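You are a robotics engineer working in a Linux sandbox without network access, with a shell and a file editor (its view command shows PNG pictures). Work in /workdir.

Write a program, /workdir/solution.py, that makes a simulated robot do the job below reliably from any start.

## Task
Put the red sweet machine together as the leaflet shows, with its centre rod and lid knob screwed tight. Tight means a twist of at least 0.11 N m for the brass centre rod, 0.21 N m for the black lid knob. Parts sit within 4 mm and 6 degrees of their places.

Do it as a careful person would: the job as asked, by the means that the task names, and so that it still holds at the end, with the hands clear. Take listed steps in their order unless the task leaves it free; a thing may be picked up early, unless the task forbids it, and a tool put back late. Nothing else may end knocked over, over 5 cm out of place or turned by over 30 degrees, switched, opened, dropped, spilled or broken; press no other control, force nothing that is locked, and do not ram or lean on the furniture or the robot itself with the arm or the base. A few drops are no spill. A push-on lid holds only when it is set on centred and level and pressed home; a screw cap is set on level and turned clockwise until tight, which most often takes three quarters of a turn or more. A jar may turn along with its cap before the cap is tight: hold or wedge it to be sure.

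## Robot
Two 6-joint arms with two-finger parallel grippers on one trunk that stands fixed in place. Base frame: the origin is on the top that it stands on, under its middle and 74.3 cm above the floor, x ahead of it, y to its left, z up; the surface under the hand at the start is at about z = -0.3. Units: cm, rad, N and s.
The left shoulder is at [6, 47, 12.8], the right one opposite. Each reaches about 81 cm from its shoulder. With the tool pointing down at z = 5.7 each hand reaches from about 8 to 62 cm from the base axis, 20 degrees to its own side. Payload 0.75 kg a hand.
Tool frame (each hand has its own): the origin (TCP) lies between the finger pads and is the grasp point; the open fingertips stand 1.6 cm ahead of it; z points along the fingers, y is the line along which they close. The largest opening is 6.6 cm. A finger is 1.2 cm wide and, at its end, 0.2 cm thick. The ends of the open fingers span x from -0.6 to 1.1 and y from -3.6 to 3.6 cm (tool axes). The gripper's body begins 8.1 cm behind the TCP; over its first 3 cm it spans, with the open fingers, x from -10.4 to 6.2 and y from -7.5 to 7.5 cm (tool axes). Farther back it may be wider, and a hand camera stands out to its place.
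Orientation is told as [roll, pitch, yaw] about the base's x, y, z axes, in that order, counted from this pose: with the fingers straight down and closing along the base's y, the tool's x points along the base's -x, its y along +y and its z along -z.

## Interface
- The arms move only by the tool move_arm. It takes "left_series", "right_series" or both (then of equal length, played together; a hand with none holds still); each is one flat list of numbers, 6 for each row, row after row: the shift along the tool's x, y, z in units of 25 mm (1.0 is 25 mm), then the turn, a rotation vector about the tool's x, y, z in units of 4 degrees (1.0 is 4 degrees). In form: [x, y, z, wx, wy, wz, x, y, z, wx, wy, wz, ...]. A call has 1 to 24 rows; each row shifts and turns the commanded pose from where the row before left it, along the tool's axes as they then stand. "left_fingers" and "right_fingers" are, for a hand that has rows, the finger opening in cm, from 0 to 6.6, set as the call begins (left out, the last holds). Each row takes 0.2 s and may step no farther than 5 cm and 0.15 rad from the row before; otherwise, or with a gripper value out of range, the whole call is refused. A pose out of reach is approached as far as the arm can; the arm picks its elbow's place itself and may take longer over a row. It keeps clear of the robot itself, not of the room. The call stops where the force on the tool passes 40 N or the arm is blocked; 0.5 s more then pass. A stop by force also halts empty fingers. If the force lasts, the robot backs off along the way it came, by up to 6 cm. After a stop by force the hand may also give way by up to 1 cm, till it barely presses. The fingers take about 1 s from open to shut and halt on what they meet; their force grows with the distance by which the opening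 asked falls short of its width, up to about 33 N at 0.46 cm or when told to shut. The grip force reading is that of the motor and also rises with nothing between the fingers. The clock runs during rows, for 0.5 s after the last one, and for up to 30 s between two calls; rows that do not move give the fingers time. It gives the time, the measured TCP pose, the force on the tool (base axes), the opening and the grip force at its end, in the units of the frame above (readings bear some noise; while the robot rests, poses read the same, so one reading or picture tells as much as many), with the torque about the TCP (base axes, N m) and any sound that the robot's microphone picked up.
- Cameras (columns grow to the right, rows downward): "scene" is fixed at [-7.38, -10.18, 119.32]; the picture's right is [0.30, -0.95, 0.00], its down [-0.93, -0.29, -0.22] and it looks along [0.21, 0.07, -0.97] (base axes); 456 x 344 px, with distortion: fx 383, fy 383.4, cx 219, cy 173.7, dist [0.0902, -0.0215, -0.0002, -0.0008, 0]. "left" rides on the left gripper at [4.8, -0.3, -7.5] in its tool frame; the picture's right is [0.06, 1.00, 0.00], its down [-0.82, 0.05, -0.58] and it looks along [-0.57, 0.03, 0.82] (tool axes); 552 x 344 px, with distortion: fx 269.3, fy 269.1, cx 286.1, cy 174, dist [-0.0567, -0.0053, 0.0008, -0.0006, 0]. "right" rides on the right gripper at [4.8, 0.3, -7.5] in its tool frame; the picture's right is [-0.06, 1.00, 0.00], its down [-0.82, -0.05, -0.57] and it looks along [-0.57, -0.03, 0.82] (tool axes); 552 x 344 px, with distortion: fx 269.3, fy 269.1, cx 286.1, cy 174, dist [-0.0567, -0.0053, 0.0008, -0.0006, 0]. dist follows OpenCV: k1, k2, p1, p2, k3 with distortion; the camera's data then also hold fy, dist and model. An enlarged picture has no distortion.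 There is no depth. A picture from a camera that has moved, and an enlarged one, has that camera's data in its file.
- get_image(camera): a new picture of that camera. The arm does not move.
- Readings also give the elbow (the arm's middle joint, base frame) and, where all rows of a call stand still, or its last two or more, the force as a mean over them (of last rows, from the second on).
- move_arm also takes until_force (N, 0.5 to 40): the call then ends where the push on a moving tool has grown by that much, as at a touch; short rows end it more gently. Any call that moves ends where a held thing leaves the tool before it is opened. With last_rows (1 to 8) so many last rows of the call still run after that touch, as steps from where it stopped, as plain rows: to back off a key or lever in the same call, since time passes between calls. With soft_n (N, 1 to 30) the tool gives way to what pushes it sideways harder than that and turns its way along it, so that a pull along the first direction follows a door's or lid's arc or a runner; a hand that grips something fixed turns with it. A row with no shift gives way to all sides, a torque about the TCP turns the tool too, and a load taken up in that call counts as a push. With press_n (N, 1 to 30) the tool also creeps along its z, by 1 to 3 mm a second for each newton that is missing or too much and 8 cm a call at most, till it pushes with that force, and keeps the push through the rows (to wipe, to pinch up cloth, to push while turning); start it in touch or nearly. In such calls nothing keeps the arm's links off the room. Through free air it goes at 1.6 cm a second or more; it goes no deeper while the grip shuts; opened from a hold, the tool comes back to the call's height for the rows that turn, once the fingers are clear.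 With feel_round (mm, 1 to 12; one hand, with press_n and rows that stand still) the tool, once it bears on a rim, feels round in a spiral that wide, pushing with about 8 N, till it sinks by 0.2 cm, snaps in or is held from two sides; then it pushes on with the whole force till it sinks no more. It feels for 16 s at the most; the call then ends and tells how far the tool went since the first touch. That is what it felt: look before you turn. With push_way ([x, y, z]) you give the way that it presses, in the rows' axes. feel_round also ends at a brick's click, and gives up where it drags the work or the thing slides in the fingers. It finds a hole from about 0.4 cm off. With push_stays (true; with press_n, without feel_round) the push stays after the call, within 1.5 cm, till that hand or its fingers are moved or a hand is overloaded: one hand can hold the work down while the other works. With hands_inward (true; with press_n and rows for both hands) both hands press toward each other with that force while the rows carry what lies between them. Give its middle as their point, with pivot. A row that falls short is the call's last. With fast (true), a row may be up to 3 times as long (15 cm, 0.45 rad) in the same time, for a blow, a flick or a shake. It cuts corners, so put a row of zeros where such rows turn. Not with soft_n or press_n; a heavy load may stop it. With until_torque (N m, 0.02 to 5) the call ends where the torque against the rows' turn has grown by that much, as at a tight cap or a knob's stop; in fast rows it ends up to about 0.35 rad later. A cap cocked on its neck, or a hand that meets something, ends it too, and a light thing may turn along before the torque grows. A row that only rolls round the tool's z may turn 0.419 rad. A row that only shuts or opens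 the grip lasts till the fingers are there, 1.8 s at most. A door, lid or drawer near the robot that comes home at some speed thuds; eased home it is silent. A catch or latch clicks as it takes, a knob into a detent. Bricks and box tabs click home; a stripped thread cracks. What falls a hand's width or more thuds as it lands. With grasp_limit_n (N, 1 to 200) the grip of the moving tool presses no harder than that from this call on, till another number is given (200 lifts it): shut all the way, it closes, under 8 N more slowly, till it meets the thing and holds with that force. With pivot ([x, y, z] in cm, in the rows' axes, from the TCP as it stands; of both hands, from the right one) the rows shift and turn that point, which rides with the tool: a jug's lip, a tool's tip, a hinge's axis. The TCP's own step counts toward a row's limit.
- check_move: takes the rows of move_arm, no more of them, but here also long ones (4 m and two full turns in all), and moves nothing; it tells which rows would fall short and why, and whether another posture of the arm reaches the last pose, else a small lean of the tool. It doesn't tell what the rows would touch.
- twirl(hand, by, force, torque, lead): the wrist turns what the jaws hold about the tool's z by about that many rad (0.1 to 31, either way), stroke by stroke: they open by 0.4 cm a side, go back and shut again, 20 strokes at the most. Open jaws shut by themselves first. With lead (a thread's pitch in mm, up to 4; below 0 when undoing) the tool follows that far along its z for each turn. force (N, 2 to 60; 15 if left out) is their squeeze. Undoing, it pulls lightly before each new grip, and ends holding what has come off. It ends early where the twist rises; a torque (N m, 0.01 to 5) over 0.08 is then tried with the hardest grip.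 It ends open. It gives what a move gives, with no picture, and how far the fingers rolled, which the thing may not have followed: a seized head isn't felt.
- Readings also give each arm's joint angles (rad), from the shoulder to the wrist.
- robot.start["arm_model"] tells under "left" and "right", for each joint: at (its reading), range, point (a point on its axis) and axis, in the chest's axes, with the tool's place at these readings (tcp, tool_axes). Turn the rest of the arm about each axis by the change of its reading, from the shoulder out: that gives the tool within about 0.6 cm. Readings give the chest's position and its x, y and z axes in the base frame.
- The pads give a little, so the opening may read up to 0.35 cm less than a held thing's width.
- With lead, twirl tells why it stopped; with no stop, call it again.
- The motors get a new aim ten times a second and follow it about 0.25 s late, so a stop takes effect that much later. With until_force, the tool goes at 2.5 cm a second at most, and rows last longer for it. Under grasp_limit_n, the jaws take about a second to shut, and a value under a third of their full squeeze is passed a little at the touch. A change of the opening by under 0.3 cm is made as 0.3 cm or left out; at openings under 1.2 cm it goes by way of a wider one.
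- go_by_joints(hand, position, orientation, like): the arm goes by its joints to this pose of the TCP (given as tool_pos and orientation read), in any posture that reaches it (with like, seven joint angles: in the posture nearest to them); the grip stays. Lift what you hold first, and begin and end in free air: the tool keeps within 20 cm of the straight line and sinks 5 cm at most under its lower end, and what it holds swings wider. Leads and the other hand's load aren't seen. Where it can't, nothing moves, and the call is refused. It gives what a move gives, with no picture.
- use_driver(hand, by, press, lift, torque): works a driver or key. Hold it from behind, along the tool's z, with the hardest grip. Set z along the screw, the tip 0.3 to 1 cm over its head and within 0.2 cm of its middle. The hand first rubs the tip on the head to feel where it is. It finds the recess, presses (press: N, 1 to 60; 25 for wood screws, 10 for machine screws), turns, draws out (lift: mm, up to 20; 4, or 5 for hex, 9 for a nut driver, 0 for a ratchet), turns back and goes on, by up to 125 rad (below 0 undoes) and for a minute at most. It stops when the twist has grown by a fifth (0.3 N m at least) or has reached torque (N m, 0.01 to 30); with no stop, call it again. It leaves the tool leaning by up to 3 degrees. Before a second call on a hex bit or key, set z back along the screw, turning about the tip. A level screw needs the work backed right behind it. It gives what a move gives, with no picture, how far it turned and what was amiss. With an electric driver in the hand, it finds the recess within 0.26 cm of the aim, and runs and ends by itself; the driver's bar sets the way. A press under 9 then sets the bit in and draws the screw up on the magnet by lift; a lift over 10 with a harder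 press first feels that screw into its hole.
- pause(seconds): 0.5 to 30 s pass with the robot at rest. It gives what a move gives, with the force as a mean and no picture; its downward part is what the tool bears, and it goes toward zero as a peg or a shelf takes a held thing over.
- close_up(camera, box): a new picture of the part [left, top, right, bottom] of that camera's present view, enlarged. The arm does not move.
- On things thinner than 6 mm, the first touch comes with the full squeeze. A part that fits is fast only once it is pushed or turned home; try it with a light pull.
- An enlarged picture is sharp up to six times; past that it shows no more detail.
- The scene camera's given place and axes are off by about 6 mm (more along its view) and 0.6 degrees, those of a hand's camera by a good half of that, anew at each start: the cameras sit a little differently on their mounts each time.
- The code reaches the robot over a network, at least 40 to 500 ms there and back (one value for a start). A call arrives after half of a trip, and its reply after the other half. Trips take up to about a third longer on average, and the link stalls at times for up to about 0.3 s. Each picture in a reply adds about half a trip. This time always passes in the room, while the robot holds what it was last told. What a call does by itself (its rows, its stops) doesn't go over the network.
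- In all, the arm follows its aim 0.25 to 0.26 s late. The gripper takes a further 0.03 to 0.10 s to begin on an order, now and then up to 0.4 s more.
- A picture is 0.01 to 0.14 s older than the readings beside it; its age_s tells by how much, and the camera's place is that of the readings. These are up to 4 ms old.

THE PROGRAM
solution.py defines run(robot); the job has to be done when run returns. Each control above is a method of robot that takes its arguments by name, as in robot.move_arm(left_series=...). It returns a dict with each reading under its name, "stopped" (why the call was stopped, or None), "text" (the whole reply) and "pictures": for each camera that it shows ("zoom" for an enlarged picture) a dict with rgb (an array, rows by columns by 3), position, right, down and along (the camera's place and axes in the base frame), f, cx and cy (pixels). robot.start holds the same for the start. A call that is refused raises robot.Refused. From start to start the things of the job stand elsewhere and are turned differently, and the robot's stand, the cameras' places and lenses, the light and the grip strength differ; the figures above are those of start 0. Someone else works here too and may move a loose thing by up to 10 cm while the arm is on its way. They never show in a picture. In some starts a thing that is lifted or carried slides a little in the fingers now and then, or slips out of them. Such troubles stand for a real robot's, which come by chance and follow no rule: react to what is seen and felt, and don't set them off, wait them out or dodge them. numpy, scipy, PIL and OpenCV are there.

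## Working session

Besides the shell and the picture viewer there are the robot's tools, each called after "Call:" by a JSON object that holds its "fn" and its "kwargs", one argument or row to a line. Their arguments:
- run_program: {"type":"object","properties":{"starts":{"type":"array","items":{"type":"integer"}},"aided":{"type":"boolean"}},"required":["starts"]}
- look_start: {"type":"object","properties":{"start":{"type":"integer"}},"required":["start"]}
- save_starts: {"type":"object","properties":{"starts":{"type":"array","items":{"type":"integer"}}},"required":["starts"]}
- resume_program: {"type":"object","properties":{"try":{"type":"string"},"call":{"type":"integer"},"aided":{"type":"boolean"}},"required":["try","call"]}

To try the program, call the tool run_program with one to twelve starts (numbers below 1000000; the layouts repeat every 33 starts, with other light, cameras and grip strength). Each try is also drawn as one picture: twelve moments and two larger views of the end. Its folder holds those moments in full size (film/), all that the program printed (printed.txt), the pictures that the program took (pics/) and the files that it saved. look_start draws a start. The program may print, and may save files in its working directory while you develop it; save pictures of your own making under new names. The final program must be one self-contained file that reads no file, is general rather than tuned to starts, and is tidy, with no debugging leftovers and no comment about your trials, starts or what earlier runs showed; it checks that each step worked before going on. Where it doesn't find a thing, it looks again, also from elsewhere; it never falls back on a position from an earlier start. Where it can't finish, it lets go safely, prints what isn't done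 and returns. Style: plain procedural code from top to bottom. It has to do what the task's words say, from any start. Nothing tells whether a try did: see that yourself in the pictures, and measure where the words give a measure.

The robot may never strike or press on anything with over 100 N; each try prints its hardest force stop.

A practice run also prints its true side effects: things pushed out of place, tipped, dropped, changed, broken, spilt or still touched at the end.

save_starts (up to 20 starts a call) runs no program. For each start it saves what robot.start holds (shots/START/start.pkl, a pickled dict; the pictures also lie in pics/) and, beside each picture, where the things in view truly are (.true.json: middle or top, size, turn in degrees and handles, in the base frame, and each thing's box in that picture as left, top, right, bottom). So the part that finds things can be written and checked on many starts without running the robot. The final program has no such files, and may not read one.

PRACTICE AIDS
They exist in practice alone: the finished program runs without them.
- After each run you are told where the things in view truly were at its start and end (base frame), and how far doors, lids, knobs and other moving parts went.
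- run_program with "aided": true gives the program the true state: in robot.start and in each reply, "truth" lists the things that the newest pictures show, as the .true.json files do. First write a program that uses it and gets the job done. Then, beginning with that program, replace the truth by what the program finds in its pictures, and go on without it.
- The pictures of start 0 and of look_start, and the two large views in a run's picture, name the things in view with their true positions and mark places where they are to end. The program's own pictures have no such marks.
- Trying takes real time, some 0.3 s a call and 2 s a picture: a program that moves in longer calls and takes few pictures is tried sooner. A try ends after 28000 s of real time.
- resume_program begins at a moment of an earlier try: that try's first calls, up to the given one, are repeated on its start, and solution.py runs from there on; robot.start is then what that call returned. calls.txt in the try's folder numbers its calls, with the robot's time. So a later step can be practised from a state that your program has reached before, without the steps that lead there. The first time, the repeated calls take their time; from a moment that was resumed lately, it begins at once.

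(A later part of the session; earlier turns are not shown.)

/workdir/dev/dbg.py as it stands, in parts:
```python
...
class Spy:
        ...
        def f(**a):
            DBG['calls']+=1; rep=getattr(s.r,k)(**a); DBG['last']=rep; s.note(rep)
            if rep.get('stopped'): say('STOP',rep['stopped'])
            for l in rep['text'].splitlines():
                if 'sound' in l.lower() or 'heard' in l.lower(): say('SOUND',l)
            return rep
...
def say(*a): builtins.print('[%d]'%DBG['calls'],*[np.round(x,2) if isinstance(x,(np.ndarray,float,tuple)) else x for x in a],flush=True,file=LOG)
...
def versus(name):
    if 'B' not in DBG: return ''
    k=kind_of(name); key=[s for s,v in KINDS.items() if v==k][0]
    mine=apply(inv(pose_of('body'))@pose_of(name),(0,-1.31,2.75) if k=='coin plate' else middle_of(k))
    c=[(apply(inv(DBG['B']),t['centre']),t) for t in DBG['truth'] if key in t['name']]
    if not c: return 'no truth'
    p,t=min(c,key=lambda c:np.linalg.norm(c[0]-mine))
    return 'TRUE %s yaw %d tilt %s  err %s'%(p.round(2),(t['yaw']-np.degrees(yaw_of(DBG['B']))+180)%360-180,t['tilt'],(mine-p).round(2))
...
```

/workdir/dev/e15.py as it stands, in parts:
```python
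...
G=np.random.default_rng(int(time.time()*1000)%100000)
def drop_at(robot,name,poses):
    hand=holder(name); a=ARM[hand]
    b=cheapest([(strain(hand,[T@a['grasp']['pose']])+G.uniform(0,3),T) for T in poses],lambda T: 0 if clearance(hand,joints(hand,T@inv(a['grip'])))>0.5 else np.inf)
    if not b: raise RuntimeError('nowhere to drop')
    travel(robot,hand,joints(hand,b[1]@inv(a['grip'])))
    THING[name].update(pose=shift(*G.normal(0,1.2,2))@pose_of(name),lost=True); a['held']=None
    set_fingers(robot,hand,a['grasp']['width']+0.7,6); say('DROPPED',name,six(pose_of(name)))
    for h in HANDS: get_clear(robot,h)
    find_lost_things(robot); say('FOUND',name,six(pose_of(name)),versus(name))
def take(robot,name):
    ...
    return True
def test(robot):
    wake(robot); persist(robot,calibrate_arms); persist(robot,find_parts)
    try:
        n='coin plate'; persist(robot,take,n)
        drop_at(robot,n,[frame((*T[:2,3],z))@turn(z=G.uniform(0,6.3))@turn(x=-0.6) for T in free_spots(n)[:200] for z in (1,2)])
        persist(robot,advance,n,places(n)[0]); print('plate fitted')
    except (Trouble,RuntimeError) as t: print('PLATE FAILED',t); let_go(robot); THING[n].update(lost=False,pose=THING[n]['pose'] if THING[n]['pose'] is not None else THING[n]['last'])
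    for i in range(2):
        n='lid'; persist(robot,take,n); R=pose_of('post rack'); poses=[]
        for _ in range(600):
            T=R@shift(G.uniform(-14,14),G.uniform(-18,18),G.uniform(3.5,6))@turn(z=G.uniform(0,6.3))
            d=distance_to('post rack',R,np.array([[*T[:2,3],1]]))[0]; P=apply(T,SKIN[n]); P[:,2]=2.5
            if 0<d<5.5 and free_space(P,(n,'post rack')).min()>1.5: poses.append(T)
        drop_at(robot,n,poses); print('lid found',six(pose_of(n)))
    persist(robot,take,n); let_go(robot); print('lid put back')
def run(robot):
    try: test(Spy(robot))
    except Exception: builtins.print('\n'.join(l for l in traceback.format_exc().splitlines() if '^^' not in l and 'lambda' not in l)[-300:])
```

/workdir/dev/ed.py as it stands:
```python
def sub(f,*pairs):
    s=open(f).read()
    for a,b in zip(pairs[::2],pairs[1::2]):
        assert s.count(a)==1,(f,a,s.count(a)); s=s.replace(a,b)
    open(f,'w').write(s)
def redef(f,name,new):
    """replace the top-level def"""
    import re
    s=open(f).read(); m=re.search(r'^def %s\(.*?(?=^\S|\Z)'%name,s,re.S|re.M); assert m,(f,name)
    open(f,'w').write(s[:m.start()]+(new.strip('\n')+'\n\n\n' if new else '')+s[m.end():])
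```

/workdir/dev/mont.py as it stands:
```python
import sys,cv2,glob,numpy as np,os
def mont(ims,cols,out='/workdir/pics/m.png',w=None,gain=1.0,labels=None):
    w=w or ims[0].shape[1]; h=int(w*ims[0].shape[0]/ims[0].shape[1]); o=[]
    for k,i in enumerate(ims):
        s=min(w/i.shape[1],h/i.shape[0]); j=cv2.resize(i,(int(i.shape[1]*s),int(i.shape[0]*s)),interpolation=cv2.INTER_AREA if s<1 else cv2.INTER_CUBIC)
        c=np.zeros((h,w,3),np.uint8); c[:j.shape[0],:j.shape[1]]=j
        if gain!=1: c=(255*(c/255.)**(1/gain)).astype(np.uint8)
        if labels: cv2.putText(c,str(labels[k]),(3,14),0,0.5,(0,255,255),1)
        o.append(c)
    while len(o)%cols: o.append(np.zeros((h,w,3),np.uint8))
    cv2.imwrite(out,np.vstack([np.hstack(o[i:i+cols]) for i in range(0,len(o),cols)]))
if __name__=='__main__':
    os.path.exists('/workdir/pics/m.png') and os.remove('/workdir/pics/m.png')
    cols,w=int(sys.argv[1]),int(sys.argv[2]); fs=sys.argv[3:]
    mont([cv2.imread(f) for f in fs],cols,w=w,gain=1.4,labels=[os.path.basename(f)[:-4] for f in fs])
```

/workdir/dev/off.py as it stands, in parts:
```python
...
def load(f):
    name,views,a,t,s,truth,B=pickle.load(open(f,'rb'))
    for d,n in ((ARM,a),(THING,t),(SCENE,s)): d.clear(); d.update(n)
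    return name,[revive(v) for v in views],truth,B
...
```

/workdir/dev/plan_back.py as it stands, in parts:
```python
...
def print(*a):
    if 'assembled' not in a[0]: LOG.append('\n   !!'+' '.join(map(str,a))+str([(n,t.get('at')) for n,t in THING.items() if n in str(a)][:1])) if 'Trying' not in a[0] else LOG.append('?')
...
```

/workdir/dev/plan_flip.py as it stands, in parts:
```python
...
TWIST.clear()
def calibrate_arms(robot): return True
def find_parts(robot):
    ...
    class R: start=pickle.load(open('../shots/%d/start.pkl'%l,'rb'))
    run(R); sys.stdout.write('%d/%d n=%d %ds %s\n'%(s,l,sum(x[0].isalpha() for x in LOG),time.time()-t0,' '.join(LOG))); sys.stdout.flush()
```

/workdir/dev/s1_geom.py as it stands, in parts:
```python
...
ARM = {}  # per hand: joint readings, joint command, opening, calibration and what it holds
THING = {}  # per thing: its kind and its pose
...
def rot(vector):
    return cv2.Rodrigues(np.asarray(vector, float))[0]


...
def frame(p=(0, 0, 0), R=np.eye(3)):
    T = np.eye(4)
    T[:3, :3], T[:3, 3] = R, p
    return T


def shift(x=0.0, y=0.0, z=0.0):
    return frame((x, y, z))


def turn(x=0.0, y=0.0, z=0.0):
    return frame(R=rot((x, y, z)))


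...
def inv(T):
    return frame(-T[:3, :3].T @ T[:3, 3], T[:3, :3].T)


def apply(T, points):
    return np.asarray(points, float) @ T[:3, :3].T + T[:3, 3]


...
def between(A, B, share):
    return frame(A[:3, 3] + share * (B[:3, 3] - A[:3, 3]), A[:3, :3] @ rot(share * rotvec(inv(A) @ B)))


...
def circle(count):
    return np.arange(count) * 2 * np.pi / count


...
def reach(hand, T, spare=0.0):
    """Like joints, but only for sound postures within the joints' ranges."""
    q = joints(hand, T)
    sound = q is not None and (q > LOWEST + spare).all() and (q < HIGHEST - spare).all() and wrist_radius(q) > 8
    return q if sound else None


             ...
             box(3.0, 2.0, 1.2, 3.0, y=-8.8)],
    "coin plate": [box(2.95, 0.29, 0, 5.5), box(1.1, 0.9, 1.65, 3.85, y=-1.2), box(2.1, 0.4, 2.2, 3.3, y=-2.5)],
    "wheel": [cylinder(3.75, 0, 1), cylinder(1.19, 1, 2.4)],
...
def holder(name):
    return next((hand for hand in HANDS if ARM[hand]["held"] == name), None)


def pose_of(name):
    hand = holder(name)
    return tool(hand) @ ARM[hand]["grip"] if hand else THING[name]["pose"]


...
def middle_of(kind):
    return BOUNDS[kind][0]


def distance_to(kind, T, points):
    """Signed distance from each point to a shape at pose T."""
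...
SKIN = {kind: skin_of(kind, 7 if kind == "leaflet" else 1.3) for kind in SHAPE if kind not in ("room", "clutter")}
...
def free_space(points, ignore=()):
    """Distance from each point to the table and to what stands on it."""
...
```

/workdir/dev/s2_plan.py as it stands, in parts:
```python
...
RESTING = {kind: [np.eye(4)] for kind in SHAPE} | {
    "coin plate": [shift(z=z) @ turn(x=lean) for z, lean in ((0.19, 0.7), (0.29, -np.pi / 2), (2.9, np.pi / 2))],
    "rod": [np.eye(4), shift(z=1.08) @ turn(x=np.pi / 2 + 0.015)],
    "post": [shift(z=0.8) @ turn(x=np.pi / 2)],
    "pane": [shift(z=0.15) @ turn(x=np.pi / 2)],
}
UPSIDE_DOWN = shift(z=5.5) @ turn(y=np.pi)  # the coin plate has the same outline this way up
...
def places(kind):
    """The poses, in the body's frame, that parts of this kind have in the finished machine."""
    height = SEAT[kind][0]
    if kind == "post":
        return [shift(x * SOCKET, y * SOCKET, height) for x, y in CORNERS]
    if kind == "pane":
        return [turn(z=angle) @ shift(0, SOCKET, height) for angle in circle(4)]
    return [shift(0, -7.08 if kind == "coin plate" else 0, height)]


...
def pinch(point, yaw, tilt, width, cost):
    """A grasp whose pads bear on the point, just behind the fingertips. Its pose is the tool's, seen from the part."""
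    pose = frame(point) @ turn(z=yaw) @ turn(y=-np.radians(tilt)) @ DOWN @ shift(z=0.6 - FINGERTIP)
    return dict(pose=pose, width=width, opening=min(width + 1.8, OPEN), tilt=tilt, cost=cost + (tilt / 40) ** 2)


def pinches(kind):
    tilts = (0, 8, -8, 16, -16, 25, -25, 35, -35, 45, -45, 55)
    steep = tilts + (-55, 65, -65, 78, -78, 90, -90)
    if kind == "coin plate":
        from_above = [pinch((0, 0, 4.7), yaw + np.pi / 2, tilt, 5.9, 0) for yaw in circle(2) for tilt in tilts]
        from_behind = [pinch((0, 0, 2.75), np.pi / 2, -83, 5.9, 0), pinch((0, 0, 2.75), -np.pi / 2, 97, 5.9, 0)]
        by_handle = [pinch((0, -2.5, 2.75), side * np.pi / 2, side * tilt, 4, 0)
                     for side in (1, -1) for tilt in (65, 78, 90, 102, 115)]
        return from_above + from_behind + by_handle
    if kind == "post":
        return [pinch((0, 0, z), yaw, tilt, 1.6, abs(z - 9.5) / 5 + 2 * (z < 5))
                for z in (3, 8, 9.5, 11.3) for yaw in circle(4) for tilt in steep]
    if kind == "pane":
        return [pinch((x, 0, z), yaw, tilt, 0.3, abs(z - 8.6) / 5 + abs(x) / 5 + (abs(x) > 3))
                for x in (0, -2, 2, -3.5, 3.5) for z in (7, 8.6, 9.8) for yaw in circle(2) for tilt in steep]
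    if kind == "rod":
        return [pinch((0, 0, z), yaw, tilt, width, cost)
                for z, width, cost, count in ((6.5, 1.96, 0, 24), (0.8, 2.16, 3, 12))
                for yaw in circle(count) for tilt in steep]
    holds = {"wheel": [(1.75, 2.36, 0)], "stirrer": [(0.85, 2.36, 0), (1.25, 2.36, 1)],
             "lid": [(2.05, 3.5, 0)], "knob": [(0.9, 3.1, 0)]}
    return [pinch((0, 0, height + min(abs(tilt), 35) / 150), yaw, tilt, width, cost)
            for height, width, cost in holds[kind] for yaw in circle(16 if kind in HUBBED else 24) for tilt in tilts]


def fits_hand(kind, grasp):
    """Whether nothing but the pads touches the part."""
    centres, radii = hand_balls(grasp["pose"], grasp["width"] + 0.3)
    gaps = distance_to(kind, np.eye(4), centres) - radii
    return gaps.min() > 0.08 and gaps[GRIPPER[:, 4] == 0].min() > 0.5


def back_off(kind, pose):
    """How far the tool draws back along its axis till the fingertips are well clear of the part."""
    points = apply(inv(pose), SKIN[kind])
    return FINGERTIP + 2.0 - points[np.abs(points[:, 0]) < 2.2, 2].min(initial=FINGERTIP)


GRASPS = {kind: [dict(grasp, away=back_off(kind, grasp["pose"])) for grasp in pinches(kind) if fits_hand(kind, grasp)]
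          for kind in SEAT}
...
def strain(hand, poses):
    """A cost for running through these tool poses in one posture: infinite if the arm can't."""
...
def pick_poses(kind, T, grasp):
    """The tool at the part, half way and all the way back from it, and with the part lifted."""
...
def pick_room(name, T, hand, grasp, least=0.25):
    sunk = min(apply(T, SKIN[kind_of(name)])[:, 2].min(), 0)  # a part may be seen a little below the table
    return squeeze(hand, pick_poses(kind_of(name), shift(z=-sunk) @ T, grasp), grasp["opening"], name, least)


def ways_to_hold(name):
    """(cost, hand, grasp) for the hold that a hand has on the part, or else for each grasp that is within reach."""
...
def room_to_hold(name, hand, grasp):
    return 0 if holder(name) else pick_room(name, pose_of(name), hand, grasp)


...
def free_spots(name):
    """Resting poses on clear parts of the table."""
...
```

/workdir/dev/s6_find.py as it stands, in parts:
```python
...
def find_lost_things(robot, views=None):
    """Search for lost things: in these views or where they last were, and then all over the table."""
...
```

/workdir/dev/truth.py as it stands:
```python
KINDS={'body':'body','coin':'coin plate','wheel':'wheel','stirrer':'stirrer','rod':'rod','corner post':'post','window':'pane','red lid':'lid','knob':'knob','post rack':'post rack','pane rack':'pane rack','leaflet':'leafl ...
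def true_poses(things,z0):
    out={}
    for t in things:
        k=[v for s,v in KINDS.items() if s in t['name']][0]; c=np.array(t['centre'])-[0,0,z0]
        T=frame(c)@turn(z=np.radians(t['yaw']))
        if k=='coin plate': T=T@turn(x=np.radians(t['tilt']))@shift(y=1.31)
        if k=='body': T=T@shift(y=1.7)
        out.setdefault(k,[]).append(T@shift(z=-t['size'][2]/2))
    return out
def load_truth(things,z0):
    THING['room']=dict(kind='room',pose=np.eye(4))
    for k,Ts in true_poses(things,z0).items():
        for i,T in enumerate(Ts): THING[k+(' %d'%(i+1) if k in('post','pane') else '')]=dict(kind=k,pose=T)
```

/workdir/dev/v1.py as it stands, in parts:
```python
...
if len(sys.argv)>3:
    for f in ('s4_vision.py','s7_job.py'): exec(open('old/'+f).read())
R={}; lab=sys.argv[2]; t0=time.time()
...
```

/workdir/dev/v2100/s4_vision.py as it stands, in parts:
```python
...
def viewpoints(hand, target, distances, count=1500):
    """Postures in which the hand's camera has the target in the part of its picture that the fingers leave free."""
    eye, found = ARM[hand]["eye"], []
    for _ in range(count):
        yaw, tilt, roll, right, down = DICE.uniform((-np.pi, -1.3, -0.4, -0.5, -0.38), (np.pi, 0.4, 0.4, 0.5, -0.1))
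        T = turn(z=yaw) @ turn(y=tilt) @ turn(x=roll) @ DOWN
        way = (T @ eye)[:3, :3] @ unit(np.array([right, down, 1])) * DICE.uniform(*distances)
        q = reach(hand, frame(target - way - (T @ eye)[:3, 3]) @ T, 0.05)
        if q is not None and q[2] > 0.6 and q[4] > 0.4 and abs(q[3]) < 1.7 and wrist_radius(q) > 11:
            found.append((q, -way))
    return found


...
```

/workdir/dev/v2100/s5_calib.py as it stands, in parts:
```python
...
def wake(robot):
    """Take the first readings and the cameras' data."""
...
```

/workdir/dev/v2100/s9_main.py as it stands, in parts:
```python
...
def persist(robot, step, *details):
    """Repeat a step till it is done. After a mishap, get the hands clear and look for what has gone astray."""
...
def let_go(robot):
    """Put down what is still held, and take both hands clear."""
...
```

```bash
cd /workdir/dev; cp v2100/s1_geom.py s1_geom.py; cat > a.py <<'EOF'
from ed import *
sub('s4_vision.py','''        q = reach(hand, frame(target - way - (T @ eye)[:3, 3]) @ T, 0.05)
''','''        T = frame(target - way - (T @ eye)[:3, 3]) @ T
        q = reach(hand, T, 0.05) if T[0, 3] > -6 else None  # what is behind the stand isn't known
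''')
EOF
python3 a.py; python3 - <<'EOF'
s=open('e15.py').read()
a=s.index('def test('); b=s.index('def run(')
s=s[:a]+'''def test(robot):
    wake(robot); persist(robot,calibrate_arms); persist(robot,find_parts); n='coin plate'
    for i in range(3):
        persist(robot,take,n); H=pose_of(n); U=shift(z=6)@pose_of('body')@places(n)[0]; poses=[]
        for _ in range(60):
            T=between(H,U,G.uniform(0,0.6)); T=shift(*G.normal(0,3,2),G.uniform(0,7))@T
            if distance_to('body',pose_of('body'),np.array([[*T[:2,3],1]]))[0]>2: poses.append(T)
        drop_at(robot,n,poses); print('found',pose_of(n)[2].round(2),versus(n)[-44:])
    persist(robot,advance,n,places(n)[0]); print('plate fitted'); let_go(robot)
'''+s[b:]
s=s.replace("    find_lost_things(robot); say('FOUND'","    find_lost_things(robot); say('FOUND'").replace("[-300:]","[-120:]")
open('e16.py','w').write(s)
EOF
python3 build.py e16.py
```

```text
(no output)
```

Call:
{"fn": "run_program", "kwargs": {
  "starts": [4,5,8,10,13,17,22,27],
  "aided": true
}}

```text
start 4: the program ran to its end; ended at 1171 s after 471 calls; force stops 0; side effects: none; picture: runs/044_start4/film.png
truly, at the start (base frame, cm): red sweet machine body middle [28.6, 6.0, 6.7], turned -94.0 degrees; grooved corner post middle [32.4, -15.4, 6.8], turned -74.0 degrees; grooved corner post middle [38.8, -13.6, 6.8], turned -74.0 degrees; grooved corner post middle [34.3, -22.2, 6.8], turned -74.0 degrees; grooved corner post middle [40.7, -20.4, 6.8], turned -74.0 degrees; yellow-edged window pane middle [26.9, 35.2, 5.9], turned -90.0 degrees; yellow-edged window pane middle [31.9, 35.2, 5.9], turned -90.0 degrees; yellow-edged window pane middle [37.3, 35.2, 5.9], turned -90.0 degrees; yellow-edged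 window pane middle [42.3, 35.1, 5.9], turned -90.0 degrees; coin plate middle [10.9, -7.5, 1.3], turned 146.0 degrees; white dispensing wheel middle [14.1, 15.9, 1.0], turned -90.0 degrees; blue stirrer middle [42.7, 20.0, 0.5], turned -73.0 degrees; square red lid middle [9.9, -23.7, 1.2], turned -74.0 degrees; brass centre rod middle [45.3, -6.4, 5.8], turned -69.0 degrees; black lid knob middle [13.6, -1.9, 0.7], turned 57.0 degrees; holed post rack middle [32.8, -18.9, 0.8], turned -74.0 degrees
truly, at the end (base frame, cm): red sweet machine body middle [28.6, 6.0, 6.7], turned -94.0 degrees; grooved corner post middle [32.4, -15.4, 6.8], turned -74.0 degrees; grooved corner post middle [38.8, -13.6, 6.8], turned -74.0 degrees; grooved corner post middle [34.3, -22.2, 6.8], turned -74.0 degrees; grooved corner post middle [40.7, -20.4, 6.8], turned -74.0 degrees; yellow-edged window pane middle [26.9, 35.2, 5.9], turned -90.0 degrees; yellow-edged window pane middle [31.9, 35.2, 5.9], turned -90.0 degrees; yellow-edged window pane middle [37.3, 35.2, 5.9], turned -90.0 degrees; yellow-edged window pane middle [42.3, 35.1, 5.9], turned -90.0 degrees; coin plate middle [22.0, 6.5, 7.5], turned -94.0 degrees; white dispensing wheel middle [13.7, 18.7, 1.0], turned -106.0 degrees; blue stirrer middle [42.7, 20.0, 0.5], turned -73.0 degrees; square red lid middle [9.9, -23.7, 1.2], turned -74.0 degrees; brass centre rod middle [45.3, -6.4, 5.8], turned -69.0 degrees; black lid knob middle [22.4, 20.4, 0.7], turned 177.0 degrees; slotted pane rack middle [34.6, 35.2, 1.1], turned -90.0 degrees
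[205] found [-0.01  0.64  0.77  0.23] 45] yaw -91 tilt 40  err [-0.07 -0.12  0.06]
[252] found [0.   0.64 0.77 0.23] 5] yaw -117 tilt 40  err [-0.1  -0.1   0.05]
[298] found [-0.01  0.62  0.78  0.17] ] yaw -129 tilt 141  err [-0.2  -0.1   0.06]
[323] Trying again: the coin plate isn't held as planned
[368] Trying again: the coin plate isn't where it was
[470] plate fitted

start 5: the program ran to its end; ended at 1062 s after 343 calls; force stops 0; side effects: none; picture: runs/044_start5/film.png
truly, at the start (base frame, cm): red sweet machine body middle [16.7, 0.4, 6.2], turned -171.0 degrees; grooved corner post middle [18.9, -14.6, 6.3], turned -87.0 degrees; grooved corner post middle [25.6, -14.3, 6.3], turned -87.0 degrees; grooved corner post middle [19.2, -21.6, 6.3], turned -87.0 degrees; grooved corner post middle [25.9, -21.3, 6.3], turned -87.0 degrees; yellow-edged window pane middle [9.6, 27.4, 5.4], turned -74.0 degrees; yellow-edged window pane middle [14.4, 28.8, 5.4], turned -74.0 degrees; yellow-edged window pane middle [19.6, 30.3, 5.4], turned -74.0 degrees; yellow-edged window pane middle [24.4, 31.7, 5.4], turned -74.0 degrees; coin plate middle [35.4, -18.7, 0.8], turned -83.0 degrees; white dispensing wheel middle [41.2, -1.6, 0.5], turned -114.0 degrees; blue stirrer middle [34.6, 17.4, 0.0], turned -78.0 degrees; square red lid middle [42.0, -35.6, 0.7], turned 12.0 degrees; brass centre rod middle [41.6, -11.6, 5.3], turned -58.0 degrees; black lid knob middle [30.1, -39.0, 0.2], turned -1.0 degrees; holed post rack middle [18.6, -18.2, 0.3], turned -87.0 degrees
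truly, at the end (base frame, cm): red sweet machine body middle [16.7, 0.4, 6.2], turned -171.0 degrees; grooved corner post middle [18.9, -14.6, 6.3], turned -87.0 degrees; grooved corner post middle [25.6, -14.3, 6.3], turned -87.0 degrees; grooved corner post middle [19.2, -21.6, 6.3], turned -87.0 degrees; grooved corner post middle [25.9, -21.3, 6.3], turned -87.0 degrees; yellow-edged window pane middle [9.6, 27.4, 5.4], turned -74.0 degrees; yellow-edged window pane middle [19.6, 30.3, 5.4], turned -74.0 degrees; coin plate middle [30.2, -16.6, 1.9], turned -20.0 degrees; white dispensing wheel middle [41.2, -1.6, 0.5], turned -114.0 degrees; blue stirrer middle [34.6, 17.4, 0.0], turned -78.0 degrees; square red lid middle [42.0, -35.6, 0.7], turned 12.0 degrees; brass centre rod middle [41.6, -11.6, 5.3], turned -58.0 degrees; black lid knob middle [30.1, -39.0, 0.2], turned -1.0 degrees; holed post rack middle [18.5, -18.2, 0.3], turned -87.0 degrees; sweet machine leaflet middle [61.7, 5.8, 12.6], turned -79.0 degrees; slotted pane rack middle [17.0, 29.5, 0.6], turned -74.0 degrees
in find_lost_things
    raise Trouble(f"the {lost[0]} can't be found")
<run_path>.Trouble: the coin plate can't be found

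start 8: the program ran to its end; ended at 919 s after 313 calls; force stops 0; side effects: none; picture: runs/044_start8/film.png
truly, at the start (base frame, cm): red sweet machine body middle [34.3, 7.4, 5.9], turned -93.0 degrees; grooved corner post middle [31.8, -12.5, 6.1], turned -95.0 degrees; grooved corner post middle [38.5, -13.2, 6.1], turned -95.0 degrees; grooved corner post middle [31.1, -19.5, 6.1], turned -95.0 degrees; grooved corner post middle [37.8, -20.1, 6.1], turned -95.0 degrees; yellow-edged window pane middle [36.5, 32.5, 5.1], turned -75.0 degrees; yellow-edged window pane middle [41.3, 33.8, 5.1], turned -75.0 degrees; yellow-edged window pane middle [46.6, 35.2, 5.1], turned -75.0 degrees; yellow-edged window pane middle [51.4, 36.4, 5.1], turned -75.0 degrees; coin plate middle [48.7, -9.0, 0.5], turned -62.0 degrees; white dispensing wheel middle [13.3, -2.4, 0.3], turned -87.0 degrees; blue stirrer middle [39.1, 20.6, -0.2], turned -94.0 degrees; square red lid middle [24.6, -37.1, 0.5], turned 161.0 degrees; brass centre rod middle [29.1, -4.9, 5.1], turned -92.0 degrees; black lid knob middle [47.5, -22.1, 0.0], turned 173.0 degrees; holed post rack middle [31.0, -16.0, 0.1], turned -95.0 degrees
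truly, at the end (base frame, cm): red sweet machine body middle [34.3, 7.4, 5.9], turned -93.0 degrees; grooved corner post middle [31.8, -12.6, 6.1], turned -95.0 degrees; grooved corner post middle [38.4, -13.3, 6.1], turned -95.0 degrees; grooved corner post middle [31.1, -19.5, 6.1], turned -95.0 degrees; grooved corner post middle [37.8, -20.2, 6.1], turned -95.0 degrees; yellow-edged window pane middle [36.5, 32.5, 5.1], turned -75.0 degrees; yellow-edged window pane middle [41.3, 33.8, 5.1], turned -75.0 degrees; yellow-edged window pane middle [46.6, 35.2, 5.1], turned -75.0 degrees; coin plate middle [41.0, -9.5, 1.8], turned -48.0 degrees; white dispensing wheel middle [13.3, -2.4, 0.3], turned -87.0 degrees; blue stirrer middle [39.1, 20.6, -0.2], turned -94.0 degrees; square red lid middle [24.6, -37.1, 0.5], turned 161.0 degrees; brass centre rod middle [29.1, -4.9, 5.1], turned -92.0 degrees; black lid knob middle [47.5, -22.1, 0.0], turned 173.0 degrees; holed post rack middle [31.0, -16.0, 0.1], turned -95.0 degrees; sweet machine leaflet middle [65.0, -5.1, 12.3], turned -94.0 degrees
[196] found [-0.    0.64  0.77  0.23] .45] yaw 51 tilt 40  err [ 0.02 -0.14  0.04]
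[313] found [ 0.   -0.08  1.    0.07] 2.75] yaw 45 tilt 4  err [-1.81  1.73  0.16]
 *details):
  File "solution.py", line 2204, in take
    if not b: raise RuntimeError('no grasp')
RuntimeError: no grasp

start 10: the program ran to its end; ended at 754 s after 248 calls; force stops 0; side effects: none; picture: runs/044_start10/film.png
truly, at the start (base frame, cm): red sweet machine body middle [15.6, 4.4, 6.0], turned -179.0 degrees; grooved corner post middle [32.1, -10.8, 6.1], turned -85.0 degrees; grooved corner post middle [38.7, -10.2, 6.1], turned -85.0 degrees; grooved corner post middle [32.6, -17.7, 6.1], turned -85.0 degrees; grooved corner post middle [39.3, -17.2, 6.1], turned -85.0 degrees; yellow-edged window pane middle [22.6, 25.6, 5.2], turned -73.0 degrees; yellow-edged window pane middle [27.4, 27.1, 5.2], turned -73.0 degrees; yellow-edged window pane middle [32.5, 28.7, 5.2], turned -73.0 degrees; yellow-edged window pane middle [37.3, 30.2, 5.2], turned -73.0 degrees; coin plate middle [46.3, 0.9, 0.6], turned 178.0 degrees; white dispensing wheel middle [5.6, 30.2, 0.3], turned 91.0 degrees; blue stirrer middle [36.2, 9.5, -0.2], turned 38.0 degrees; square red lid middle [39.9, -34.4, 0.5], turned 167.0 degrees; brass centre rod middle [29.5, -4.5, 5.1], turned -77.0 degrees; black lid knob middle [14.6, -16.2, 0.0], turned -90.0 degrees; holed post rack middle [31.9, -14.3, 0.1], turned -85.0 degrees
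truly, at the end (base frame, cm): red sweet machine body middle [15.6, 4.4, 6.0], turned -179.0 degrees; grooved corner post middle [32.1, -10.8, 6.1], turned -85.0 degrees; grooved corner post middle [38.7, -10.2, 6.1], turned -85.0 degrees; grooved corner post middle [32.6, -17.7, 6.1], turned -85.0 degrees; grooved corner post middle [39.3, -17.2, 6.1], turned -85.0 degrees; yellow-edged window pane middle [22.6, 25.6, 5.2], turned -73.0 degrees; yellow-edged window pane middle [27.4, 27.1, 5.2], turned -73.0 degrees; yellow-edged window pane middle [32.5, 28.7, 5.2], turned -73.0 degrees; yellow-edged window pane middle [37.3, 30.2, 5.2], turned -73.0 degrees; coin plate middle [41.1, 12.3, 0.7], turned 91.0 degrees; white dispensing wheel middle [5.6, 30.2, 0.3], turned 91.0 degrees; blue stirrer middle [29.6, 0.0, -0.2], turned 92.0 degrees; square red lid middle [39.9, -34.4, 0.5], turned 167.0 degrees; brass centre rod middle [29.5, -4.5, 5.1], turned -77.0 degrees; slotted pane rack middle [29.9, 27.9, 0.4], turned -73.0 degrees; holed post rack middle [31.9, -14.3, 0.1], turned -85.0 degrees
[207] found [0.01 0.59 0.81 0.03] 5] yaw -48 tilt 141  err [ 0.11 -0.01  0.02]
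[248] found [-0.   -1.    0.    0.35] 55] yaw -90 tilt 90  err [ 0.   -0.08  0.12]
 *details):
  File "solution.py", line 2204, in take
    if not b: raise RuntimeError('no grasp')
RuntimeError: no grasp

start 13: the program ran to its end; ended at 627 s after 211 calls; force stops 0; side effects: none; picture: runs/044_start13/film.png
truly, at the start (base frame, cm): red sweet machine body middle [15.7, 7.8, 6.6], turned -87.0 degrees; grooved corner post middle [15.8, -8.4, 6.8], turned -77.0 degrees; grooved corner post middle [22.4, -6.9, 6.8], turned -77.0 degrees; grooved corner post middle [17.3, -15.2, 6.8], turned -77.0 degrees; grooved corner post middle [23.9, -13.7, 6.8], turned -77.0 degrees; yellow-edged window pane middle [21.7, 36.0, 5.8], turned -87.0 degrees; yellow-edged window pane middle [26.7, 36.2, 5.8], turned -87.0 degrees; yellow-edged window pane middle [32.1, 36.5, 5.8], turned -87.0 degrees; yellow-edged window pane middle [37.1, 36.8, 5.8], turned -87.0 degrees; coin plate middle [30.8, 1.9, 1.2], turned -34.0 degrees; white dispensing wheel middle [20.5, 22.5, 1.0], turned -97.0 degrees; blue stirrer middle [32.4, 24.7, 0.5], turned -80.0 degrees; square red lid middle [29.4, -34.6, 1.2], turned -69.0 degrees; brass centre rod middle [39.9, -2.3, 5.8], turned -99.0 degrees; black lid knob middle [39.9, 10.0, 0.7], turned 26.0 degrees; holed post rack middle [16.1, -11.9, 0.8], turned -77.0 degrees
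truly, at the end (base frame, cm): red sweet machine body middle [15.7, 7.8, 6.6], turned -87.0 degrees; grooved corner post middle [15.8, -8.4, 6.8], turned -77.0 degrees; grooved corner post middle [22.4, -6.9, 6.8], turned -77.0 degrees; grooved corner post middle [17.3, -15.2, 6.8], turned -77.0 degrees; grooved corner post middle [23.9, -13.7, 6.8], turned -77.0 degrees; yellow-edged window pane middle [26.7, 36.2, 5.8], turned -87.0 degrees; yellow-edged window pane middle [32.1, 36.5, 5.8], turned -87.0 degrees; yellow-edged window pane middle [37.1, 36.8, 5.8], turned -87.0 degrees; coin plate middle [27.7, 7.9, 1.3], turned 25.0 degrees; white dispensing wheel middle [20.5, 22.5, 1.0], turned -97.0 degrees; blue stirrer middle [32.4, 24.7, 0.5], turned -80.0 degrees; square red lid middle [29.4, -34.6, 1.2], turned -69.0 degrees; brass centre rod middle [39.9, -2.3, 5.8], turned -99.0 degrees; black lid knob middle [39.9, 10.0, 0.7], turned 26.0 degrees; holed post rack middle [16.1, -11.9, 0.8], turned -77.0 degrees; sweet machine leaflet middle [56.5, 19.0, 13.0], turned -96.0 degrees
[211] found [0.   0.62 0.78 0.17] 5] yaw 112 tilt 141  err [-0.08 -0.04 -0.04]
 *details):
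  File "solution.py", line 2204, in take
    if not b: raise RuntimeError('no grasp')
RuntimeError: no grasp

start 17: the program ran to its end; ended at 564 s after 209 calls; force stops 0; side effects: none; picture: runs/044_start17/film.png
truly, at the start (base frame, cm): red sweet machine body middle [27.1, 2.6, 6.8], turned -92.0 degrees; grooved corner post middle [27.9, -17.8, 7.0], turned -74.0 degrees; grooved corner post middle [34.4, -16.0, 7.0], turned -74.0 degrees; grooved corner post middle [29.8, -24.5, 7.0], turned -74.0 degrees; grooved corner post middle [36.2, -22.7, 7.0], turned -74.0 degrees; yellow-edged window pane middle [33.9, 34.5, 6.0], turned -114.0 degrees; yellow-edged window pane middle [38.5, 32.5, 6.0], turned -114.0 degrees; yellow-edged window pane middle [43.4, 30.2, 6.0], turned -114.0 degrees; yellow-edged window pane middle [48.0, 28.2, 6.0], turned -114.0 degrees; coin plate middle [41.7, -23.1, 1.4], turned -98.0 degrees; white dispensing wheel middle [25.2, 17.1, 1.2], turned -104.0 degrees; blue stirrer middle [39.8, 16.8, 0.7], turned 94.0 degrees; square red lid middle [33.5, -42.2, 1.4], turned 134.0 degrees; brass centre rod middle [43.7, -10.5, 5.9], turned -95.0 degrees; black lid knob middle [42.4, -2.4, 0.9], turned 88.0 degrees; holed post rack middle [28.4, -21.3, 1.0], turned -74.0 degrees
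truly, at the end (base frame, cm): red sweet machine body middle [27.1, 2.6, 6.8], turned -92.0 degrees; grooved corner post middle [27.9, -17.8, 7.0], turned -75.0 degrees; grooved corner post middle [34.4, -16.0, 7.0], turned -75.0 degrees; grooved corner post middle [29.8, -24.6, 7.0], turned -75.0 degrees; grooved corner post middle [36.2, -22.8, 7.0], turned -75.0 degrees; yellow-edged window pane middle [33.9, 34.5, 6.0], turned -114.0 degrees; yellow-edged window pane middle [38.5, 32.5, 6.0], turned -114.0 degrees; yellow-edged window pane middle [43.4, 30.2, 6.0], turned -114.0 degrees; yellow-edged window pane middle [48.0, 28.2, 6.0], turned -114.0 degrees; coin plate middle [22.2, -9.3, 1.6], turned -111.0 degrees; white dispensing wheel middle [25.2, 17.1, 1.2], turned -104.0 degrees; square red lid middle [33.5, -42.2, 1.4], turned 134.0 degrees; brass centre rod middle [43.7, -10.5, 5.9], turned -95.0 degrees; black lid knob middle [42.4, -2.4, 0.9], turned 88.0 degrees; holed post rack middle [28.4, -21.3, 1.0], turned -75.0 degrees; slotted pane rack middle [41.0, 31.4, 1.3], turned -114.0 degrees
[209] found [-0.01 -1.    0.01  0.26] 65] yaw -19 tilt 90  err [ 0.05 -0.04 -0.06]
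 *details):
  File "solution.py", line 2204, in take
    if not b: raise RuntimeError('no grasp')
RuntimeError: no grasp

start 22: the program ran to its end; ended at 1187 s after 447 calls; force stops 0; side effects: none; picture: runs/044_start22/film.png
truly, at the start (base frame, cm): red sweet machine body middle [18.3, 0.1, 6.5], turned 37.0 degrees; grooved corner post middle [27.8, -18.5, 6.6], turned -88.0 degrees; grooved corner post middle [34.4, -18.2, 6.6], turned -88.0 degrees; grooved corner post middle [28.0, -25.5, 6.6], turned -88.0 degrees; grooved corner post middle [34.7, -25.2, 6.6], turned -88.0 degrees; yellow-edged window pane middle [27.9, 33.4, 5.7], turned -103.0 degrees; yellow-edged window pane middle [32.8, 32.3, 5.7], turned -103.0 degrees; yellow-edged window pane middle [38.0, 31.1, 5.7], turned -103.0 degrees; yellow-edged window pane middle [42.9, 30.0, 5.7], turned -103.0 degrees; coin plate middle [39.0, 7.4, 1.1], turned 172.0 degrees; white dispensing wheel middle [37.0, 13.4, 0.8], turned -96.0 degrees; blue stirrer middle [14.7, 25.0, 0.3], turned -91.0 degrees; square red lid middle [31.6, -39.2, 1.0], turned 85.0 degrees; brass centre rod middle [35.4, -12.1, 5.6], turned -104.0 degrees; black lid knob middle [41.1, -5.8, 0.5], turned 64.0 degrees; holed post rack middle [27.4, -22.0, 0.6], turned -88.0 degrees
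truly, at the end (base frame, cm): red sweet machine body middle [18.3, 0.1, 6.5], turned 37.0 degrees; grooved corner post middle [27.8, -18.5, 6.6], turned -88.0 degrees; grooved corner post middle [34.4, -18.2, 6.6], turned -88.0 degrees; grooved corner post middle [28.0, -25.5, 6.6], turned -88.0 degrees; grooved corner post middle [34.7, -25.2, 6.6], turned -88.0 degrees; yellow-edged window pane middle [27.9, 33.4, 5.7], turned -103.0 degrees; yellow-edged window pane middle [32.8, 32.3, 5.7], turned -103.0 degrees; yellow-edged window pane middle [38.0, 31.1, 5.7], turned -103.0 degrees; yellow-edged window pane middle [42.9, 30.0, 5.7], turned -103.0 degrees; coin plate middle [22.4, -5.2, 7.3], turned 37.0 degrees; white dispensing wheel middle [37.0, 13.4, 0.8], turned -96.0 degrees; square red lid middle [31.6, -39.2, 1.0], turned 85.0 degrees; brass centre rod middle [35.4, -12.1, 5.6], turned -104.0 degrees; black lid knob middle [42.1, -7.3, 0.5], turned 39.0 degrees; slotted pane rack middle [35.4, 31.7, 0.9], turned -103.0 degrees
[224] found [-0.01  0.63  0.78  0.16] 5] yaw 139 tilt 141  err [-0.11 -0.18  0.02]
[270] found [-0.    0.64  0.77  0.13] 45] yaw 176 tilt 40  err [-0.01 -0.31 -0.05]
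[313] found [-0.    0.63  0.78  0.2 ] 45] yaw 43 tilt 141  err [-0.08 -0.16  0.07]
[343] Trying again: the coin plate isn't held as planned
[446] plate fitted

start 27: the program ran to its end; ended at 910 s after 360 calls; force stops 0; side effects: none; picture: runs/044_start27/film.png
truly, at the start (base frame, cm): red sweet machine body middle [32.0, 0.4, 5.9], turned -90.0 degrees; grooved corner post middle [24.7, -17.8, 6.1], turned -77.0 degrees; grooved corner post middle [31.2, -16.3, 6.1], turned -77.0 degrees; grooved corner post middle [26.3, -24.7, 6.1], turned -77.0 degrees; grooved corner post middle [32.8, -23.1, 6.1], turned -77.0 degrees; yellow-edged window pane middle [27.8, 31.2, 5.1], turned -91.0 degrees; yellow-edged window pane middle [32.8, 31.1, 5.1], turned -91.0 degrees; yellow-edged window pane middle [38.2, 31.0, 5.1], turned -91.0 degrees; yellow-edged window pane middle [43.2, 30.9, 5.1], turned -91.0 degrees; coin plate middle [48.8, -39.9, 0.5], turned 78.0 degrees; white dispensing wheel middle [34.3, 17.8, 0.3], turned -98.0 degrees; blue stirrer middle [10.6, 9.4, -0.2], turned -103.0 degrees; square red lid middle [25.6, -46.1, 0.5], turned 38.0 degrees; brass centre rod middle [48.3, -5.3, 5.1], turned -113.0 degrees; black lid knob middle [40.8, -26.1, 0.0], turned 85.0 degrees; holed post rack middle [25.0, -21.4, 0.1], turned -77.0 degrees
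truly, at the end (base frame, cm): red sweet machine body middle [32.0, 0.4, 5.9], turned -90.0 degrees; grooved corner post middle [24.6, -17.9, 6.1], turned -77.0 degrees; grooved corner post middle [31.2, -16.3, 6.1], turned -77.0 degrees; grooved corner post middle [26.2, -24.7, 6.1], turned -77.0 degrees; grooved corner post middle [32.8, -23.1, 6.1], turned -77.0 degrees; yellow-edged window pane middle [27.8, 31.2, 5.1], turned -91.0 degrees; yellow-edged window pane middle [38.2, 31.0, 5.1], turned -91.0 degrees; yellow-edged window pane middle [43.2, 30.9, 5.1], turned -91.0 degrees; coin plate middle [36.4, -14.6, 0.6], turned 160.0 degrees; white dispensing wheel middle [34.3, 17.8, 0.3], turned -98.0 degrees; blue stirrer middle [10.6, 9.4, -0.2], turned -103.0 degrees; square red lid middle [25.6, -46.1, 0.5], turned 38.0 degrees; brass centre rod middle [48.3, -5.3, 5.1], turned -113.0 degrees; black lid knob middle [44.2, -38.4, 0.0], turned -113.0 degrees; slotted pane rack middle [35.5, 31.0, 0.4], turned -91.0 degrees
[271] found [0.01 0.64 0.77 0.19] 45] yaw 151 tilt 40  err [-0.11  0.16  0.01]
[312] found [-0.    0.65  0.76  0.18] 45] yaw -70 tilt 40  err [-0.12  0.19 -0.02]
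[358] found [0.01 0.63 0.78 0.12] ] yaw -110 tilt 141  err [-0.03  0.07 -0.11]
[358] Trying again: no grasp brings a coin plate to its place
[360] Trying again: no grasp brings a coin plate to its place
[360] Trying again: no grasp brings a coin plate to its place
[360] Trying again: no grasp brings a coin plate to its place
[360] Trying again: no grasp brings a coin plate to its place
[360] Trying again: no grasp brings a coin plate to its place
[360] Trying again: no grasp brings a coin plate to its place
[360] Trying again: no grasp brings a coin plate to its place
[360] Trying again: no grasp brings a coin plate to its place
[360] Trying again: no grasp brings a coin plate to its place
[360] Trying again: no grasp brings a coin plate to its place
[360] Trying again: no grasp brings a coin plate to its place
   raise Trouble(f"no grasp brings a {kind} to its place")
<run_path>.Trouble: no grasp brings a coin plate to its place
```

```bash
cd /workdir/dev; cat > b.py <<'EOF'
exec(open('off.py').read())
n='coin plate'
def G_(gs): return [dict(g,away=back_off(n,g['pose'])) for g in gs if fits_hand(n,g)]
base=GRASPS[n]
faces=G_([pinch((0,0,4.8),yaw,t,0.58,2) for yaw in circle(2) for t in (0,16,-16,35,-35,55,-55)])
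def rolled(g,t): 
    P=frame((0,-2.5,2.75)); return dict(g,pose=P@turn(y=np.pi/2)@inv(P)@g['pose'],width=1.0,opening=2.8)
bar=G_([rolled(pinch((0,-2.75,2.75),s*np.pi/2,s*t,4,0),t) for s in (1,-1) for t in (65,78,90,102,115)])
more=G_([pinch((0,-2.5,2.75),s*np.pi/2,s*t,4,0) for s in (1,-1) for t in (40,52,128,140)])
behind=G_([pinch((0,0,3.5),s*np.pi/2,-s*t,5.9,0) for s in (1,-1) for t in (68,110,125)])
print(len(base),len(faces),len(bar),len(more),len(behind))
def ok(gs):
    GRASPS[n]=gs; return int(any(room_to_hold(n,h,g)<np.inf for c,h,g in ways_to_hold(n)))
for s in (10,13,17,27):
    load(sorted(glob.glob('../runs/044_start%d/d*_rest.pkl'%s))[-1]); THING['clutter']['pose']=None
    import re
    L=[l for l in open('../runs/044_start%d/log.txt'%s) if 'FOUND' in l][-1]
    v=np.array([float(x) for x in re.search(r'\((.*?)\)',L).group(1).replace('|',' ').split()]); THING[n]['pose']=frame(v[:3],rot(np.radians(v[3:])))
    print(s,[ok(g) for g in (base,faces,bar,more,behind)])
R=np.random.default_rng(1); res={0:[],1:[],2:[],3:[]}
for d in sorted(glob.glob('../runs/04[134]_start*')):
    a,t,sc,si,c=pickle.load(open(sorted(glob.glob(d+'/state_*.pkl'),key=lambda f:int(f.split('_')[-1][:-4]))[1],'rb'))
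    ARM.update(a); THING.clear(); THING.update(t); H=pose_of(n); U=pose_of('body')@places(n)[0]
    for k,rest in enumerate(RESTING[n]+[RESTING[n][0]@UPSIDE_DOWN]):
      for rep in range(2*(k<3)):
        for _ in range(100):
            p=H[:3,3]+(U-H)[:3,3]*R.uniform(0,.6)+R.normal(0,4,3); T=frame(p*(1,1,0))@turn(z=R.uniform(0,6.3))@frame(apply(rest,middle_of(n))*(-1,-1,0))@rest
            P=apply(T,SKIN[n]); P[:,2]=np.maximum(P[:,2],.4)
            if free_space(P,(n,)).min()>.1: break
        THING[n]['pose']=T; res[k].append([ok(g) for g in (base,faces,bar,more,behind)])
for k in range(3):
    r=np.array(res[k]); print(k,len(r),r.mean(0),'base+',np.maximum(r,r[:,:1]).mean(0),'all',r.max(1).mean())
EOF
python3 b.py
```

```text
26 14 0 0 6
10 [0, 0, 0, 0, 0]
13 [0, 1, 0, 0, 0]
17 [0, 0, 0, 0, 0]
27 [0, 1, 0, 0, 0]
0 56 [0.93 0.62 0.   0.   0.45] base+ [0.93 0.96 0.93 0.93 0.93] all 0.9642857142857143
1 56 [0. 0. 0. 0. 0.] base+ [0. 0. 0. 0. 0.] all 0.0
2 56 [0.91 0.   0.   0.   0.73] base+ [0.91 0.91 0.91 0.91 0.95] all 0.9464285714285714
```

```bash
cd /workdir/dev; sed -i 's/box(2.1, 0.4, 2.2, 3.3, y=-2.5)/box(2, 0.4, 2.25, 3.25, y=-2.5)/' s1_geom.py; sed -i "s/width=1.0,opening=2.8/width=2.2,opening=4/; s/rolled(pinch((0,-2.75,2.75)/rolled(pinch((0,-1.5,2.75)/" b.py; python3 b.py
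```

```text
36 14 10 8 6
10 [1, 0, 1, 1, 0]
13 [0, 1, 0, 0, 0]
17 [0, 0, 1, 0, 0]
27 [0, 1, 0, 0, 0]
0 56 [0.91 0.52 0.   0.   0.48] base+ [0.91 0.95 0.91 0.91 0.91] all 0.9464285714285714
1 56 [0.93 0.   0.82 0.59 0.  ] base+ [0.93 0.93 0.98 0.93 0.93] all 0.9821428571428571
2 56 [0.82 0.   0.   0.   0.79] base+ [0.82 0.82 0.82 0.82 0.88] all 0.875
```

```bash
cd /workdir/dev; for r in 036 038 041; do for d in ../runs/${r}_start*; do grep -c "PICK coin" $d/log.txt; done; done | tr '\n' ' '; cat > a.py <<'EOF'
from ed import *
s=open('s2_plan.py').read()
a=s.index('        by_handle = ['); b=s.index('    if kind == "post":\n        return [pinch')
s=s[:a]+'''        by_faces = [pinch((0, 0, 4.8), yaw, tilt, 0.58, 4) for yaw in circle(2) for tilt in tilts]
        by_handle = [pinch((0, 0, height), yaw, tilt, width, 4)
                     for yaw, (height, width) in zip(circle(4), [(1.5, 2.2), (2.5, 4)] * 2) for tilt in tilts[:7]]
        by_handle = [dict(grasp, pose=shift(z=2.75) @ turn(x=np.pi / 2) @ grasp["pose"]) for grasp in by_handle]
        return by_sides + from_behind + by_faces + by_handle
'''+s[b:]
open('s2_plan.py','w').write(s.replace('from_above = [','by_sides = ['))
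EOF
python3 a.py
(timeout 550 python3 plan_back.py $(seq 0 32) > /tmp/p0.txt 2>&1 &  timeout 550 python3 plan_flip.py $(seq 0 32) > /tmp/p1.txt 2>&1; wait); cat /tmp/p0.txt | cut -c1-60 | paste - - - ; cat /tmp/p1.txt | cut -c1-80 | paste - -
```

```text
2 2 1 1 1 1 1 1 1 2 2 1 1 2 1 2 1 1 1 1 1 1 2 1 1 1 1 1 1 1 1 1 1 1 1 1 0/0 n=2 1s coR0 coL0	1/1 n=2 1s coR0 coL0	2/2 n=2 1s coR0 coL0
3/3 n=1 0s coR-8	4/4 n=1 0s coL-8	5/5 n=2 1s coR0 coL0
6/6 n=2 1s coL0 coR-16	7/7 n=1 0s coR-8	8/8 n=2 1s coR8 coL0
9/9 n=2 3s coR0 coL0	10/10 n=2 0s coR8 coL0	11/11 n=2 3s coR0 coL0
12/12 n=1 0s coL0	13/13 n=2 1s coR0 coL8	14/14 n=2 4s coR0 coL0
15/15 n=1 0s coL25	16/16 n=2 2s coR0 coL0	17/17 n=2 1s coR0 coL0
18/18 n=2 2s coR-8 coL0	19/19 n=2 1s coR0 coL0	20/20 n=2 5s coR0 coL0
21/21 n=1 0s coL25	22/22 n=2 1s coL0 coR0	23/23 n=2 3s coR0 coL0
24/24 n=2 4s coR0 coL-8	25/25 n=2 2s coR0 coL8	26/26 n=2 1s coL0 coR16
27/27 n=1 0s coR-25	28/28 n=2 2s coR0 coL0	29/29 n=2 4s coR0 coL0
30/30 n=1 0s coR-25	31/31 n=2 2s coR0 coL0	32/32 n=2 1s coR8 coL0
0/0 n=3 3s coR-16 ? _ coR-83 _ coL0	1/1 n=3 3s coL45 ? _ coR-83 _ coL8
2/2 n=3 2s coR-16 ? _ coR-83 _ coL8	3/3 n=3 2s coR0 ? _ coR97 _ coR-8
4/4 n=3 2s coL0 ? _ coL97 _ coL0	5/5 n=3 2s coR-35 ? _ coL-83 _ coL8
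6/6 n=3 6s coL45 ? _ coL-83 _ coL-16	7/7 n=3 5s coR45 ? _ coL-83 _ coR8
8/8 n=2 1s coR-45 ? coL0	9/9 n=3 3s coL8 ? _ coL-83 _ coL8
10/10 n=3 1s coL8 ? _ coL97 _ coL8	11/11 n=3 2s coR0 ? _ coR-83 _ coR8
12/12 n=3 1s coL8 ? _ coR-83 _ coL8	13/13 n=3 5s coL45 ? _ coL-83 _ coL8
14/14 n=4 2s coR-16 _ coL8 ? _ coL-83 _ coL-8	15/15 n=3 3s coL-35 ? _ coL97 _ coL8
16/16 n=2 1s coR-25 ? coL16	17/17 n=4 3s coR45 _ coR8 ? _ coL97 _ coR0
18/18 n=3 3s coR0 ? _ coR-83 _ coR0	19/19 n=4 1s coR-35 _ coL0 ? _ coL-83 _ coL8
20/20 n=3 5s coR-25 ? _ coR-83 _ coR-8	21/21 n=1 32s coR25 ? ? ? ? ? ? ? ? ? ? ? ? 
   !!Stopped because no grasp brings a coin plate to its place. Not done: coin p	22/22 n=3 4s coL0 ? _ coR-83 _ coR8
23/23 n=3 3s coR25 ? _ coR97 _ coR8	24/24 n=3 2s coR8 ? _ coR97 _ coR0
25/25 n=3 2s coR8 ? _ coR-83 _ coR8	26/26 n=3 2s coL-16 ? _ coL97 _ coL-8
27/27 n=3 3s coR-8 ? _ coL-83 _ coL8	28/28 n=3 2s coR16 ? _ coR-83 _ coR8
29/29 n=2 2s coR-35 ? coL16	30/30 n=3 3s coR-16 ? _ coL97 _ coL-8
31/31 n=3 2s coR8 ? _ coR-83 _ coL8	32/32 n=4 2s coR55 _ coL0 ? _ coL-83 _ coL-8
```

```bash
cd /workdir/dev; python3 - <<'EOF'
s=open('plan_flip.py').read()
s=s.replace("    run(R); sys.stdout","""    run(R); n='coin plate'; import builtins; h=holder(n); g=ARM[h]['grasp']; builtins.print(g)
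    S=free_spots(n); c=[strain(h,pick_poses(n,T,g)) for T in S]; builtins.print(len(S),np.isfinite(c).sum(),[round(pick_room(n,T,h,g,.6),1) for T,x in zip(S,c) if x<99][:20])
    sys.stdout""").replace("def calibrate_arms(","persist=lambda robot,step,*d,old=persist:old(robot,step,*d)\ndef calibrate_arms(")
open('b.py','w').write(s)
EOF
python3 b.py 21 | cut -c1-600
```

```text
{'pose': array([[-1.02487256e-16, -1.00000000e+00,  1.49809305e-16,
        -7.58410219e-17],
       [ 9.06307787e-01, -1.98445354e-16, -4.22618262e-01,
         4.22618262e-01],
       [ 4.22618262e-01,  1.63071869e-16,  9.06307787e-01,
        -1.06307787e-01],
       [ 0.00000000e+00,  0.00000000e+00,  0.00000000e+00,
         1.00000000e+00]]), 'width': 5.9, 'opening': 6.6, 'tilt': 25, 'cost': 0.390625, 'away': np.float64(3.447605525534124)}
80 25 [0, 0, 0, inf, inf, 0, 0, inf, inf, inf, 0, inf, 0, inf, 0, 0, inf, inf, inf, inf]
21/21 n=1 34s coR25 ? ? ? ? ? ? ? ? ? ? ? ? 
   !!Stopped because no grasp brings a coin plate to its place. Not done: coin plate, wheel, stirrer, rod, post, pane, lid, knob.[('coin plate', None)]
```

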